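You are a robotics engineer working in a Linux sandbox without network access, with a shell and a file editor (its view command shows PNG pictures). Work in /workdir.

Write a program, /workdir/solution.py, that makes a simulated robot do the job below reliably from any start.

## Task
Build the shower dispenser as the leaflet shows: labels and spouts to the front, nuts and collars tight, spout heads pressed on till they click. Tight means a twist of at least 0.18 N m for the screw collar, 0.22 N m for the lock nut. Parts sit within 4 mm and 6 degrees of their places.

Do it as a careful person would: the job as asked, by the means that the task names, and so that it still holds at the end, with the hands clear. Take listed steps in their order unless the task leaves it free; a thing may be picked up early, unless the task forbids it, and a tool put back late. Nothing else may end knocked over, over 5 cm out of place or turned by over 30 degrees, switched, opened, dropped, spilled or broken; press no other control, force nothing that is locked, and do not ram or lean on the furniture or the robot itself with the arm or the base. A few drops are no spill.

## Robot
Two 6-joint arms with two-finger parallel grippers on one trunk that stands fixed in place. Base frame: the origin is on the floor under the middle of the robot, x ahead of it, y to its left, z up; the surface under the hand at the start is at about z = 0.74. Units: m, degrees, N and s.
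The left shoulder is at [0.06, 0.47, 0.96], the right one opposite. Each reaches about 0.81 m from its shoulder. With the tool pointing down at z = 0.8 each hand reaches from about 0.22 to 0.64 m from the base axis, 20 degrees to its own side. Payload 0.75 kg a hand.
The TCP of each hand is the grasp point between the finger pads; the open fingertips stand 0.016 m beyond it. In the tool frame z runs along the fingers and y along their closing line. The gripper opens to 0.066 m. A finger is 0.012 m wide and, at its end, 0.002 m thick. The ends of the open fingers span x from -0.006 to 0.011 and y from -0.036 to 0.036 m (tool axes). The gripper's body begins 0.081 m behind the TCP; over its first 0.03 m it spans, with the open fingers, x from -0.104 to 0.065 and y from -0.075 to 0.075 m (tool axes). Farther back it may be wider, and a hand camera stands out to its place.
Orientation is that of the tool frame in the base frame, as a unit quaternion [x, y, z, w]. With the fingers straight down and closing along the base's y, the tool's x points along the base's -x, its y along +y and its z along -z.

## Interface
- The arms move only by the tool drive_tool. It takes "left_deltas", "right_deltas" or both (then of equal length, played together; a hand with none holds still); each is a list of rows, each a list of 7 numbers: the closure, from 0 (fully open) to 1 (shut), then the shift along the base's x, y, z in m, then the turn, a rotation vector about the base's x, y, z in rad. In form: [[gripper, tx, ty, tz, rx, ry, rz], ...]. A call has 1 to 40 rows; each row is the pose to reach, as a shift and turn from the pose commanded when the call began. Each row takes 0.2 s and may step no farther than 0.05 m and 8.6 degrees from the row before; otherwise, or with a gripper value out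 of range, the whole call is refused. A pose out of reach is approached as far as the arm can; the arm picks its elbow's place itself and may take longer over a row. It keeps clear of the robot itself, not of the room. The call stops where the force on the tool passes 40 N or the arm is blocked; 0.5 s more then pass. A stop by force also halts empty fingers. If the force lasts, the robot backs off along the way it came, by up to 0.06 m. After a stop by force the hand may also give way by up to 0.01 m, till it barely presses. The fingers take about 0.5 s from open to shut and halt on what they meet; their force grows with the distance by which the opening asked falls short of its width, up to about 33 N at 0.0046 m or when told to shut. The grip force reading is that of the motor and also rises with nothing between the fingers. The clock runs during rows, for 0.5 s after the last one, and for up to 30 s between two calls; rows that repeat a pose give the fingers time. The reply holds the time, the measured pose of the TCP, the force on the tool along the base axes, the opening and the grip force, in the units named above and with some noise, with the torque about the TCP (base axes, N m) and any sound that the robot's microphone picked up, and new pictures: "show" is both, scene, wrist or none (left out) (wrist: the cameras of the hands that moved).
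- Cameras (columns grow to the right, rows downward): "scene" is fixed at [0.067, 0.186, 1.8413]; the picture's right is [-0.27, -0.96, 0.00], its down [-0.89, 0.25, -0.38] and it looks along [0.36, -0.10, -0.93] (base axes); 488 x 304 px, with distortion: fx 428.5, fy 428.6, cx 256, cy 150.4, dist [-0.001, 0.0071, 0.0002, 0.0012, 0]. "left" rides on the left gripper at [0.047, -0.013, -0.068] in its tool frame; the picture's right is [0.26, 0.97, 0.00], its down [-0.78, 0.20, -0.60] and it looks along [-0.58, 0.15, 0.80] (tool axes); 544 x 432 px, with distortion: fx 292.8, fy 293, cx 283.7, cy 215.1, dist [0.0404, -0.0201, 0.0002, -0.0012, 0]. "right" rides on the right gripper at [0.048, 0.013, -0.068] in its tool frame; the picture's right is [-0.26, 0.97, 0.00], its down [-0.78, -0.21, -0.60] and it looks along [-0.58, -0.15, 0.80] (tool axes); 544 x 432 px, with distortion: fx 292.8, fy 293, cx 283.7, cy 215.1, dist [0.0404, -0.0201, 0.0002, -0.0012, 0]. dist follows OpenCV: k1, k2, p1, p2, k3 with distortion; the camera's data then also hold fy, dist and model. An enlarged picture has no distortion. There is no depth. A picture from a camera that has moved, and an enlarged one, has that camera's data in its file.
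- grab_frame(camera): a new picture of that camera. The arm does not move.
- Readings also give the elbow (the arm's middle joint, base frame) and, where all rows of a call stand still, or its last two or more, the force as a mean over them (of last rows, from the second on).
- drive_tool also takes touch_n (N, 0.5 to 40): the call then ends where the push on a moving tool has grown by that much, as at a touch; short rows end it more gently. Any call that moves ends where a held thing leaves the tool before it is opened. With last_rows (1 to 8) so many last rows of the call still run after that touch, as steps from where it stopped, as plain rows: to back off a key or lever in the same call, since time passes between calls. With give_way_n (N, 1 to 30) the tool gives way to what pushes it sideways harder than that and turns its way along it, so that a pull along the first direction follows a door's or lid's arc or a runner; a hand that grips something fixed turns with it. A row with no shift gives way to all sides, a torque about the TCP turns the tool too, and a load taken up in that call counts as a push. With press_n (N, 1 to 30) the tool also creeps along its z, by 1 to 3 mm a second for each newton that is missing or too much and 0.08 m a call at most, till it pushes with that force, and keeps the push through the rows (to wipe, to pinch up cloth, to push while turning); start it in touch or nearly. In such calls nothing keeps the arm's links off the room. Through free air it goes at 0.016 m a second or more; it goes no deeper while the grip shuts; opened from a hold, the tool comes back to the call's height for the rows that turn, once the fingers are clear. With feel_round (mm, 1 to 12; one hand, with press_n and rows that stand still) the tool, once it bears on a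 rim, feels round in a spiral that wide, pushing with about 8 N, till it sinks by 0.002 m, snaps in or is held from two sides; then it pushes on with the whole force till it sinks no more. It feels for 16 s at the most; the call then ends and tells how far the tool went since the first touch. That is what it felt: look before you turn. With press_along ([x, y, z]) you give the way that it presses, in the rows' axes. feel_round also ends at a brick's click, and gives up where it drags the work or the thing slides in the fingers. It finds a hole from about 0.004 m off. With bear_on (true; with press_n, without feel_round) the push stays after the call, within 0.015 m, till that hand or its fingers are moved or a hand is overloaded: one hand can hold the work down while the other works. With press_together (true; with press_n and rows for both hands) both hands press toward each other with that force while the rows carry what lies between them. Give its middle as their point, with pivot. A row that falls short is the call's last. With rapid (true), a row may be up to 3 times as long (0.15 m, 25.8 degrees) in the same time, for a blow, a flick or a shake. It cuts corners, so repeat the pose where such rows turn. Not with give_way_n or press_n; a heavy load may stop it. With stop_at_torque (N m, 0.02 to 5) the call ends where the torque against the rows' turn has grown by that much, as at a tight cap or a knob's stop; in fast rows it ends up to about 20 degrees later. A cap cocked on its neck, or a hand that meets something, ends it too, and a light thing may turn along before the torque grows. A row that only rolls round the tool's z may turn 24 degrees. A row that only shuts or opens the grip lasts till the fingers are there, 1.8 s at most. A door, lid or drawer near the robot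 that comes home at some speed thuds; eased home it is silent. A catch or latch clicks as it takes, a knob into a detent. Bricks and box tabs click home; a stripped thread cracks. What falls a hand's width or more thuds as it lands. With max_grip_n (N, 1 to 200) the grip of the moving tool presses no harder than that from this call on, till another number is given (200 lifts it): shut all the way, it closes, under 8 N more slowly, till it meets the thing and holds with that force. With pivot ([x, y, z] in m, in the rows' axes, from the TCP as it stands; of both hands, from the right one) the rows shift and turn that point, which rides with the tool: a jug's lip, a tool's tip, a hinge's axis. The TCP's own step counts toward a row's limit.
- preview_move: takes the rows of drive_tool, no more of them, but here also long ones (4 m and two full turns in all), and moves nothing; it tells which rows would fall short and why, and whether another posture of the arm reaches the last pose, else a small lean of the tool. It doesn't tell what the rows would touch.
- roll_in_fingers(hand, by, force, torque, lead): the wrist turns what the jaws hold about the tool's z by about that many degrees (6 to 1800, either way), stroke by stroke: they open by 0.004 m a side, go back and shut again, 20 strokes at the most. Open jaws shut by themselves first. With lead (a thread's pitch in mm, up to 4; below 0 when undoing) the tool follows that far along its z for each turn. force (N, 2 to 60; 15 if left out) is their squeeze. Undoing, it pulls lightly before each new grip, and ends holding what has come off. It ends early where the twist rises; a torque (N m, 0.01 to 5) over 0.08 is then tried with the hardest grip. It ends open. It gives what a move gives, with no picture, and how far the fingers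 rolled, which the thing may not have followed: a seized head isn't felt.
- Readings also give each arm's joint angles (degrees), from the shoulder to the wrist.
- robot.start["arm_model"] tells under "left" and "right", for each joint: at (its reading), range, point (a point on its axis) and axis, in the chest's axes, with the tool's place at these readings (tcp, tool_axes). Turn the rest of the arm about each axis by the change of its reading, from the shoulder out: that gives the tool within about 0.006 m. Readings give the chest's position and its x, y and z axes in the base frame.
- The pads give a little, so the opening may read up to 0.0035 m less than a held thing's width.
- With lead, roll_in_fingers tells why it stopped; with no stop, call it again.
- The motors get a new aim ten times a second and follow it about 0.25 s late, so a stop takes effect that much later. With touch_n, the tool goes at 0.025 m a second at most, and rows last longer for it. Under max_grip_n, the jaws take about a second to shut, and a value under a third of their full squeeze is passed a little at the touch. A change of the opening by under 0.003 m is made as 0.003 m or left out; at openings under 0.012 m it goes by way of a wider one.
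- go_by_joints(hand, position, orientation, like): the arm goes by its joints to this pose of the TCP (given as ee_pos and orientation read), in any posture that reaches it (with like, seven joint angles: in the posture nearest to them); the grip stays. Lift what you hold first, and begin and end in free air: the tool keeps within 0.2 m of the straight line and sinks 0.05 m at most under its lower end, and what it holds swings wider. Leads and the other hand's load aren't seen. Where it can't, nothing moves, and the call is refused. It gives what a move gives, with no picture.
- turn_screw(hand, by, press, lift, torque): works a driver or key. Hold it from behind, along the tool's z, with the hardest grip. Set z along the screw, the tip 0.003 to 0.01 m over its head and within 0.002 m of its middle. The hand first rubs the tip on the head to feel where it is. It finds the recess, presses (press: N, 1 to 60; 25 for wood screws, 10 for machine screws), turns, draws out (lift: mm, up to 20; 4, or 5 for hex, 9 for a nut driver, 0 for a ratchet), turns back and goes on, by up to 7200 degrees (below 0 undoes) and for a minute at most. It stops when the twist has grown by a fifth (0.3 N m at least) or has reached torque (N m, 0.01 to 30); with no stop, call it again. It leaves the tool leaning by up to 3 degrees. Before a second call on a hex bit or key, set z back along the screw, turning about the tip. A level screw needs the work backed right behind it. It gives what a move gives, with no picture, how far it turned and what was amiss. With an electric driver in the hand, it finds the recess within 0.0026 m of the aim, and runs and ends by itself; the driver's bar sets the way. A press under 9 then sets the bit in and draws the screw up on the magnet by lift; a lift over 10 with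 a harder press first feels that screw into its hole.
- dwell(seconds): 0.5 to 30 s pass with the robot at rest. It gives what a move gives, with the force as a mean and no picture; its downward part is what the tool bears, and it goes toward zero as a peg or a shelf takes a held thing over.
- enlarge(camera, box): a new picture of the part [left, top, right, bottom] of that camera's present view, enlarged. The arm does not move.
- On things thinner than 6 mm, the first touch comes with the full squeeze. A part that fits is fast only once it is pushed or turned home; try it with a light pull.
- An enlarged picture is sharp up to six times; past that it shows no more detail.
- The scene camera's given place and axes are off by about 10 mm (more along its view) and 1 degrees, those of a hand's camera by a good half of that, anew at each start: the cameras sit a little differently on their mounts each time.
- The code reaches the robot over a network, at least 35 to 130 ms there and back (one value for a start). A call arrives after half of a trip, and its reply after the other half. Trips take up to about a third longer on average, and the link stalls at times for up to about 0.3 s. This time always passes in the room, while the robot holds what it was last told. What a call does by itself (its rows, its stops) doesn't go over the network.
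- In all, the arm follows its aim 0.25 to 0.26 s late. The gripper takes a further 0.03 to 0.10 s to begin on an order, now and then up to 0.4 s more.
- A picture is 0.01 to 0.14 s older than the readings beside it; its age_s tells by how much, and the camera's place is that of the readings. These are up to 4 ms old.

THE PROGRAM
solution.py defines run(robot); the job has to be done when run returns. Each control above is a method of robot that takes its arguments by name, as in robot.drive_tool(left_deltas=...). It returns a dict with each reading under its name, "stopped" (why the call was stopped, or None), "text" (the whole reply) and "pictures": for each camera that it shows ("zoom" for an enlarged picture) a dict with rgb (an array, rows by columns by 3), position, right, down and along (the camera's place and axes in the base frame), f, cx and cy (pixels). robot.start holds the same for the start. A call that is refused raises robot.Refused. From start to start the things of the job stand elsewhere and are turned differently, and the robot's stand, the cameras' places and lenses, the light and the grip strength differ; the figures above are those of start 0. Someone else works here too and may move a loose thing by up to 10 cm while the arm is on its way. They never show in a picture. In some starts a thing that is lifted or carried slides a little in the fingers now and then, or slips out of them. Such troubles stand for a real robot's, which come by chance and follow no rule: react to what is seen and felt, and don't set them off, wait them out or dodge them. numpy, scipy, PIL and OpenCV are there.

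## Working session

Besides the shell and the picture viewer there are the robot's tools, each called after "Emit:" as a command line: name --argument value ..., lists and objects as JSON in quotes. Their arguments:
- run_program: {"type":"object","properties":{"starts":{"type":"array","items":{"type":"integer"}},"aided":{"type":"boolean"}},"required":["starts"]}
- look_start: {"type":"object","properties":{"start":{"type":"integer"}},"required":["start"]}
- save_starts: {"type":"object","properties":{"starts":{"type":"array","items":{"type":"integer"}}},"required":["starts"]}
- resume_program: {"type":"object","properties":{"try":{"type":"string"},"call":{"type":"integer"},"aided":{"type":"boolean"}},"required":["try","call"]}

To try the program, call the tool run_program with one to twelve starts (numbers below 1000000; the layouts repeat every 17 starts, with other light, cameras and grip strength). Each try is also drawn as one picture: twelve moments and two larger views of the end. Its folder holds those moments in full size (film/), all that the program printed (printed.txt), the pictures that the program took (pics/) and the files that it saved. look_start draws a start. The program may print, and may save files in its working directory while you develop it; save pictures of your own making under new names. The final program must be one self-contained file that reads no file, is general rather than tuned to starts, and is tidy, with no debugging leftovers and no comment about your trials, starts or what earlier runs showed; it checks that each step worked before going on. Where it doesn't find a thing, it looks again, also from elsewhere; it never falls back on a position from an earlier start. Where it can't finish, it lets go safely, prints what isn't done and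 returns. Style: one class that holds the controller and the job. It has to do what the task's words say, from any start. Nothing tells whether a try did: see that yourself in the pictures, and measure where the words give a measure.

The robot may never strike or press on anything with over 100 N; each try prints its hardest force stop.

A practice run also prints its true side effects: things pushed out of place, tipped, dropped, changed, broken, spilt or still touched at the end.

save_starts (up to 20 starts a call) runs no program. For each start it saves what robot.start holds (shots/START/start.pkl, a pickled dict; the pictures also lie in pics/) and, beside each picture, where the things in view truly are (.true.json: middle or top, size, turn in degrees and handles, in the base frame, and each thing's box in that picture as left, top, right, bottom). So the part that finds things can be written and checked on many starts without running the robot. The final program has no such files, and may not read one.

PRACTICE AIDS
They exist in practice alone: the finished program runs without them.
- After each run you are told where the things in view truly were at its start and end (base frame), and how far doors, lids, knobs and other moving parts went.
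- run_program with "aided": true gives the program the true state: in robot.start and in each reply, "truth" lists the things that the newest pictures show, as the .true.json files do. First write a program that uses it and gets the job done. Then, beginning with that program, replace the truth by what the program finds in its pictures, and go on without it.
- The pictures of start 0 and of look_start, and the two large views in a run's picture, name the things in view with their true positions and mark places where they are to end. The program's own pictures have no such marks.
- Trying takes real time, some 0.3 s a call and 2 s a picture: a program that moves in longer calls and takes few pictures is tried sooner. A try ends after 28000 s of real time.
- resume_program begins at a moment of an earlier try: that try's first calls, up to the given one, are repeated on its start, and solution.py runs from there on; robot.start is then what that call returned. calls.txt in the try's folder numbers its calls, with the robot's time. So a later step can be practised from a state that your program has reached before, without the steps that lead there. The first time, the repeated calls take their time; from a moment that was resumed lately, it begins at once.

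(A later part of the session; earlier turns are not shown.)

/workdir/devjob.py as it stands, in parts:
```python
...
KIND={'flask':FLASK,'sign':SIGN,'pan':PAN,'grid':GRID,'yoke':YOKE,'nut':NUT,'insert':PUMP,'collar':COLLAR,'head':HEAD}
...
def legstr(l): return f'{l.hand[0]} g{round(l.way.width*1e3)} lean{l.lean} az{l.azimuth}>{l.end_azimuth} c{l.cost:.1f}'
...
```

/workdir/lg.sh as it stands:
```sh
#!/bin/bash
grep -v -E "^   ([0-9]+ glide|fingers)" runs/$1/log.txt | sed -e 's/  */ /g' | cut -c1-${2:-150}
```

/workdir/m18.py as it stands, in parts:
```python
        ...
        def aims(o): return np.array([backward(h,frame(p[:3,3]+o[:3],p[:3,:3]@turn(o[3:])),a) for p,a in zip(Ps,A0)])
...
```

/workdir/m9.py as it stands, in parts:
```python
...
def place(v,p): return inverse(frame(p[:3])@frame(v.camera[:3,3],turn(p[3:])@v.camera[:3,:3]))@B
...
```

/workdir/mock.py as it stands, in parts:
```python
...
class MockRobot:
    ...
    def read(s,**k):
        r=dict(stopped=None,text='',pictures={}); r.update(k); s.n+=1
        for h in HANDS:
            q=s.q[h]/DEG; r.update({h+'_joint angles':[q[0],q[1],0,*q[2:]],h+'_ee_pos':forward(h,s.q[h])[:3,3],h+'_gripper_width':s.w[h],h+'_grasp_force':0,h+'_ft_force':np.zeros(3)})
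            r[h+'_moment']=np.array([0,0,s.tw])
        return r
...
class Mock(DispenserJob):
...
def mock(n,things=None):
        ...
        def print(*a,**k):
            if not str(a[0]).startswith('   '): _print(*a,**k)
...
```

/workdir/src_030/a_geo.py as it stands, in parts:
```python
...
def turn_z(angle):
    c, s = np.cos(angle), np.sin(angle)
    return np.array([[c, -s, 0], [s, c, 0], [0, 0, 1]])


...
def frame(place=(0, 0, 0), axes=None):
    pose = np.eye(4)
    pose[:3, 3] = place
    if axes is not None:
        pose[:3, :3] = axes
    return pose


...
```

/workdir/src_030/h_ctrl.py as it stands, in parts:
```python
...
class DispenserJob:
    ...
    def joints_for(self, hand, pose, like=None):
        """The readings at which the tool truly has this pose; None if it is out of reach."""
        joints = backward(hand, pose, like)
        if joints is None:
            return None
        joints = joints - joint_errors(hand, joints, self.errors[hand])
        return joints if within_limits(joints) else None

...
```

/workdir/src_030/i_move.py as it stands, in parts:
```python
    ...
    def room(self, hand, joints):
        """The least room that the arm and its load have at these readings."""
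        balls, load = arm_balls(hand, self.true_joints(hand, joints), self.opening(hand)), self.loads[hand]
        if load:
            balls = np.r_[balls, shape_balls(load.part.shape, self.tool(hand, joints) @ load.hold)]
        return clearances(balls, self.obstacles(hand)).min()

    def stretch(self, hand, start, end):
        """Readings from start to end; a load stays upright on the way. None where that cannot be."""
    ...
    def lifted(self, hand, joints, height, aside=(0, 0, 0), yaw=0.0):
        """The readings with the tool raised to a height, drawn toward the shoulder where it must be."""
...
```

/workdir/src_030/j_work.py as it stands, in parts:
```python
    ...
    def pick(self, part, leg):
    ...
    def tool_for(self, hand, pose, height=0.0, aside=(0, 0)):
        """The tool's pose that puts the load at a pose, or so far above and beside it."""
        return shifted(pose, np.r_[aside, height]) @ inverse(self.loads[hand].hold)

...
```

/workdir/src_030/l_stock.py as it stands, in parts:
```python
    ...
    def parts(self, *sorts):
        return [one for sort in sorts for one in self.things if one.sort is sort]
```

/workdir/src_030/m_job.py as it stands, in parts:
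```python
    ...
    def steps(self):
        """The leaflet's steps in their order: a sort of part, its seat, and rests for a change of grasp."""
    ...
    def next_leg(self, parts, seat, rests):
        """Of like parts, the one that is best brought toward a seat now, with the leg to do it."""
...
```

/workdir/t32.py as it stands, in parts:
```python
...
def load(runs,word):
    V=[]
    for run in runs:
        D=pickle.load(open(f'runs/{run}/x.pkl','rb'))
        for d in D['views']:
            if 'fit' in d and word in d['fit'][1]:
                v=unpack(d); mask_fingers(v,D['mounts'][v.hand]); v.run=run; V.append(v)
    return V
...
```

View /workdir/v/a.png

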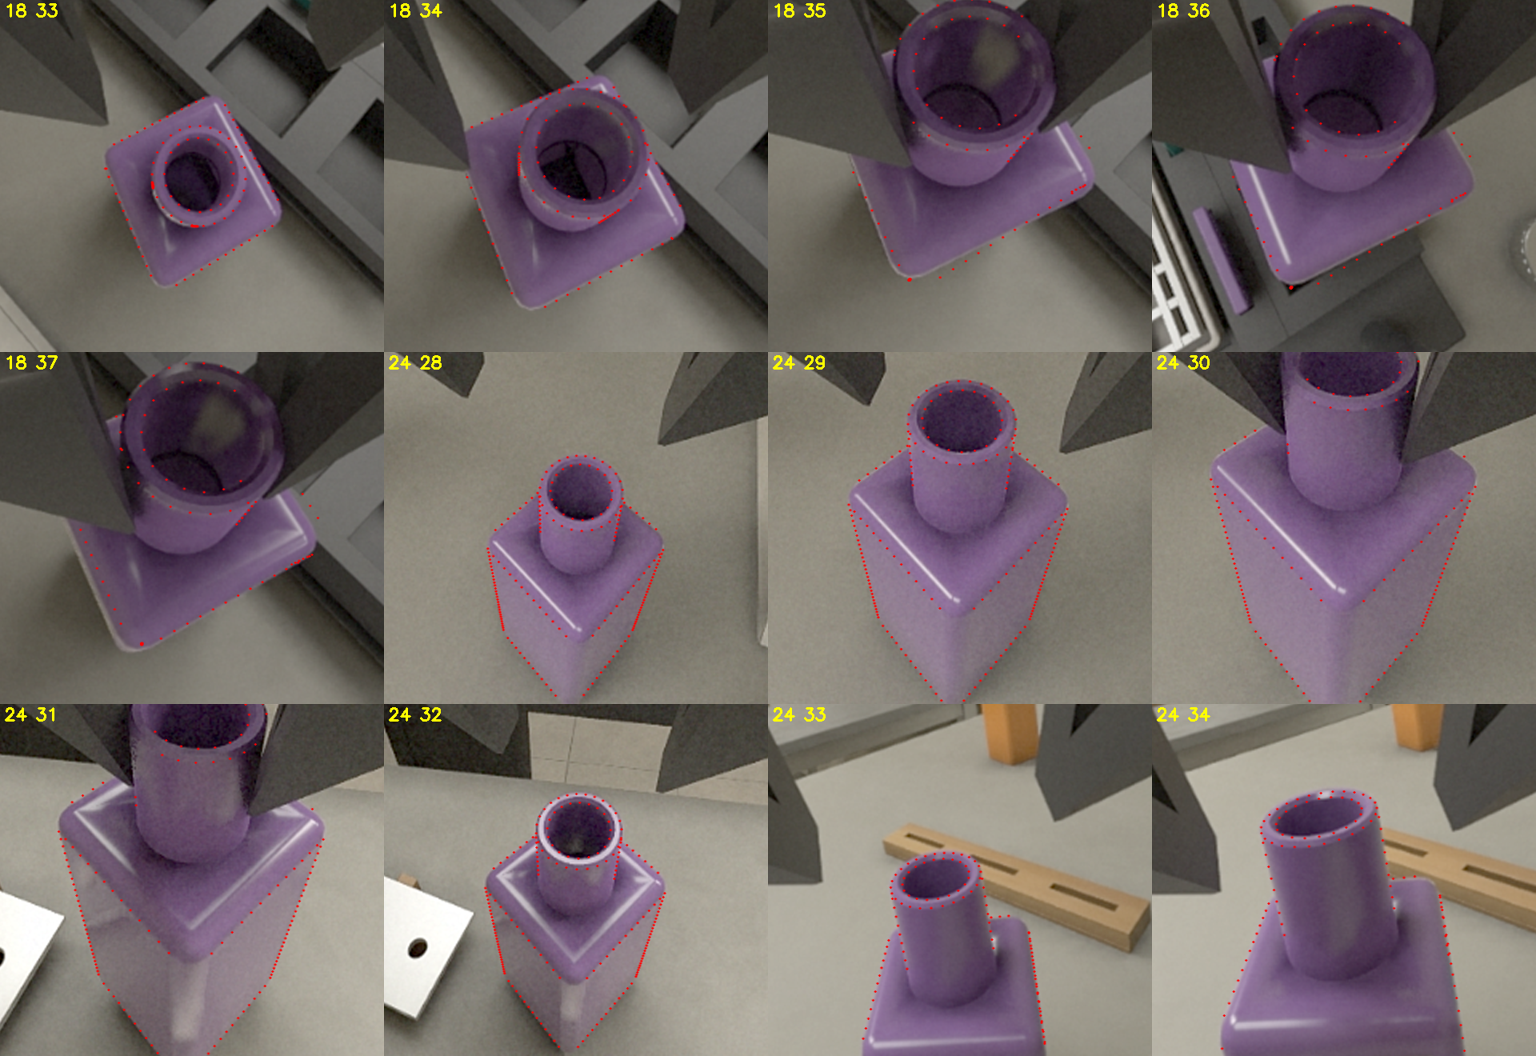

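```bash
cd /workdir && ./lg.sh 030_start0 | tail -32; ls runs/030_start0/*.ck; cat > t33.py <<'E'
exec(open('/workdir/mock.py').read().split("if __name__")[0])
def from_ck(path,n):
    R=MockRobot(n); j=R.job=Mock(R); d=pickle.load(open(path,'rb')); K={k.name:k for k in list(KIND.values())+SIGNS+FLASKS+[LEAFLET]}
    j.__dict__.update(d); j.robot=R; R.q={h:j.joints[h].copy() for h in HANDS}; R.aim={h:j.aims[h].copy() for h in HANDS}
    for t in j.things:
        if t.sort is not None: t.sort=K[t.sort.name]; t.shape=t.sort.shape
    j.leg=SimpleNamespace(way=SimpleNamespace(width=0)); return j
if __name__=='__main__':
    j=from_ck(_g.glob('runs/030_start0/s01*')[0],0); st=list(j.steps())[1]
    part,leg=j.next_leg(j.parts(GRID),st[1],None); j.leg=leg; print(legstr(leg)); j.pick(part,leg); h=leg.hand
    pose = leg.place.pose @ frame(axes=turn_z((leg.end_azimuth - leg.azimuth) * DEG))
    goal=j.joints_for(h,j.tool_for(h,pose,leg.place.depth+HOVER)); print(f3(j.joints[h]/DEG),f3(goal/DEG),j.room(h,j.joints[h]),j.room(h,goal))
    for H in np.arange(.8,1.16,.04):
        a,b=j.lifted(h,j.joints[h],H),j.lifted(h,goal,H)
        if a is None or b is None: print(H,a,b); continue
        P=[j.stretch(h,*p) for p in ((j.joints[h],a),(a,b),(b,goal))]
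        print(round(H,2),[None if p is None else round(min(j.room(h,q) for q in p)*1e3) for p in P])
E
python t33.py
```

```text
 File "SRC", line 1723, in fit
 self.carry(part, leg)
 ~~~~~~~~~~^^^^^^^^^^^
 File "<string>", line 69, in carry
 File "SRC", line 1505, in carry
 self.travel(hand, self.tool_for(hand, pose, place.depth + HOVER))
 ~~~~~~~~~~~^^^^^^^^^^^^^^^^^^^^^^^^^^^^^^^^^^^^^^^^^^^^^^^^^^^^^^
 File "SRC", line 1291, in travel
 if self.drive({hand: self.route(hand, goal)})["stopped"]:
 ~~~~~~~~~~^^^^^^^^^^^^
 File "SRC", line 1284, in route
 raise Setback("no clear way for the %s arm" % hand)
<run_path>.Setback: no clear way for the left arm

During handling of the above exception, another exception occurred:

Traceback (most recent call last):
 File "solution.py", line 5, in run
 try: j.build()
 ~~~~~~~^^
 File "SRC", line 1766, in build
 self.fit(*step)
 ~~~~~~~~^^^^^^^
 File "<string>", line 75, in fit
 File "SRC", line 1728, in fit
 self.recover(part, leg)
 ~~~~~~~~~~~~^^^^^^^^^^^
 File "SRC", line 1756, in recover
 stances = [frame((last[2, 3] - TABLE) * UP)] + [np.eye(4)] * (last[2, 3] > TABLE + 3 * MM)
 ~~~~~~~~~~~~^~~~~~~~~~~~~~~~~~~~~~~~~~~~~~~
TypeError: can't multiply sequence by non-int of type 'numpy.bool'

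runs/030_start0/s00_112.ck
runs/030_start0/s01_141.ck
l g4 lean0 az270>90 c2.2
[ 40.12   4.82 148.98   3.07  25.62 -38.08] [ 54.89  44.6   69.66   3.11  65.28 143.45] 0.014838677015669977 0.0161065695321443
0.8 [15, -2, 16]
0.84 [15, -2, 16]
0.88 [15, 25, 16]
0.92 [15, 25, 16]
0.96 [15, 25, 16]
1.0 [15, 25, 16]
1.04 [15, 25, 16]
1.08 [15, 25, 16]
1.12 [15, 25, 16]
```

```bash
cd /workdir && grep -n -A32 "CARRY drip grid" runs/030_start0/log.txt | cut -c1-170
```

```text
56:CARRY drip grid l g4 lean0 az270>90 c2.2 span 0.014 call 141 to [-80.1   0.   10. ]
57-  fit#7 drip grid rest share 0.89 n236 [-0.22 -1.7  -0.49 -0.   -0.01 -0.2 ]
58-   fingers {'left': (20, 0.02, 0.0)}
59-  fit#8 drip grid rest share 0.75 n161 [ 1.19 -1.2  -0.34 -0.04 -0.   -0.02]
60-   147 glide z50.0 miss [0.29 0.18 0.56] rot [-0.25 -0.03 -0.11] push -1.0 
61-  fit#9 drip grid rest share 0.70 n156 [-0.13  0.29 -0.13 -0.07 -0.06  0.1 ]
62-   149 glide z21.8 miss [ 0.8  -0.25  1.08] rot [ 0.13 -0.12 -0.24] push -1.7 
63-   fingers {'left': (0, 0.0049, 32.9)}
64-   151 glide z11.0 miss [-2.03  2.31 -0.38] rot [ 0.6   0.48 -0.01] push -9.3 
65-  fit#10 drip grid held share 0.69 n61 [-0.1   0.03  0.32 -0.69  0.2  -0.47]
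66-Setback: no clear way for the left arm
67-   153 glide z22.3 miss [0.69 0.26 0.2 ] rot [0.17 0.03 0.01] push -10.3 
68-  fit#11 drip grid held share 0.65 n61 [ 0.09 -0.03 -0.17 -0.33 -0.24  0.23]
69-   156 glide z2.8 miss [-0.87  0.45 -0.96] rot [-0.05  0.11  0.03] push -1.7 
70-   157 glide z2.8 miss [ 0.08 -0.06  0.39] rot [-0.05 -0.12 -0.34] push -6.3 
71-   158 glide* z-3.2 miss [-0.42 -0.9   2.48] rot [-0.21  0.01 -0.03] push 15.4 
72-   fingers {'left': (14, 0.0139, 0.1)}
73-   160 glide z50.6 miss [-0.04  0.33 -0.53] rot [0.1  0.09 0.08] push -11.1 
74-   161 glide z90.1 miss [-0.18  0.11 -0.62] rot [0.09 0.05 0.54] push -8.9 
75-Traceback (most recent call last):
76-  File "SRC", line 1723, in fit
77-    self.carry(part, leg)
78-    ~~~~~~~~~~^^^^^^^^^^^
79-  File "<string>", line 69, in carry
80-  File "SRC", line 1505, in carry
81-    self.travel(hand, self.tool_for(hand, pose, place.depth + HOVER))
82-    ~~~~~~~~~~~^^^^^^^^^^^^^^^^^^^^^^^^^^^^^^^^^^^^^^^^^^^^^^^^^^^^^^
83-  File "SRC", line 1291, in travel
84-    if self.drive({hand: self.route(hand, goal)})["stopped"]:
85-                         ~~~~~~~~~~^^^^^^^^^^^^
86-  File "SRC", line 1284, in route
87-    raise Setback("no clear way for the %s arm" % hand)
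88-<run_path>.Setback: no clear way for the left arm
```

```bash
cd /workdir && df -h . | tail -1; du -sh runs runs/030_start24; ls runs/030_start24/pics | sed -n '1,6p;100,104p'; cat runs/031*/log.txt | tail -20 | cut -c1-900; cat solution.py
```

```text
/dev/vda        252G  2.8G   79G   4% /
1.3G	runs
000_left.json
000_left.png
000_right.json
000_right.png
000_scene.json
000_scene.png
115_left.png
116_right.json
116_right.png
118_left.json
118_left.png
9.6 [ -1.2   1.5 -18. ] [6.3, -5.9, -0.3] stopped in row 5 (left hand): it sank and bears again, or is held from two sides; the commanded pose is now the measured one
    ['the left tool went since the first touch: [-0.0023, 0.0023, -0.0155]', 'stopped in row 5 (left hand): it sank and bears again, or is held from two sides; the commanded pose is now the measured one']
10.8 [ -1.3   1.4 -17.9] [3.0, -3.1, 0.3] None
    []
import sys,os,numpy as np
def run(robot):
    sys.stdout=open('log.txt','w',buffering=1)
    h='left' if 'start33' in os.getcwd() else 'right'; p0=np.array(robot.start[h+'_ee_pos']); t0=robot.start['t']
    def d(rows,**k):
        r=robot.drive_tool(**{h+'_deltas':rows},**k); print(round(r['t']-t0,1),np.round((np.array(r[h+'_ee_pos'])-p0)*1e3,1),r[h+'_ft_force'],r['stopped']); print('   ',[l for l in r['text'].splitlines() if not l.startswith(('left','right','chest','t:'))]); return r
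    d([[1,0,0,0,0,0,0]]*5,press_n=5,press_along=[0,0,-1],feel_round=4)
    d([[1,0,0,0,0,0,0]]*3)
    robot.grab_frame(camera=h)
```

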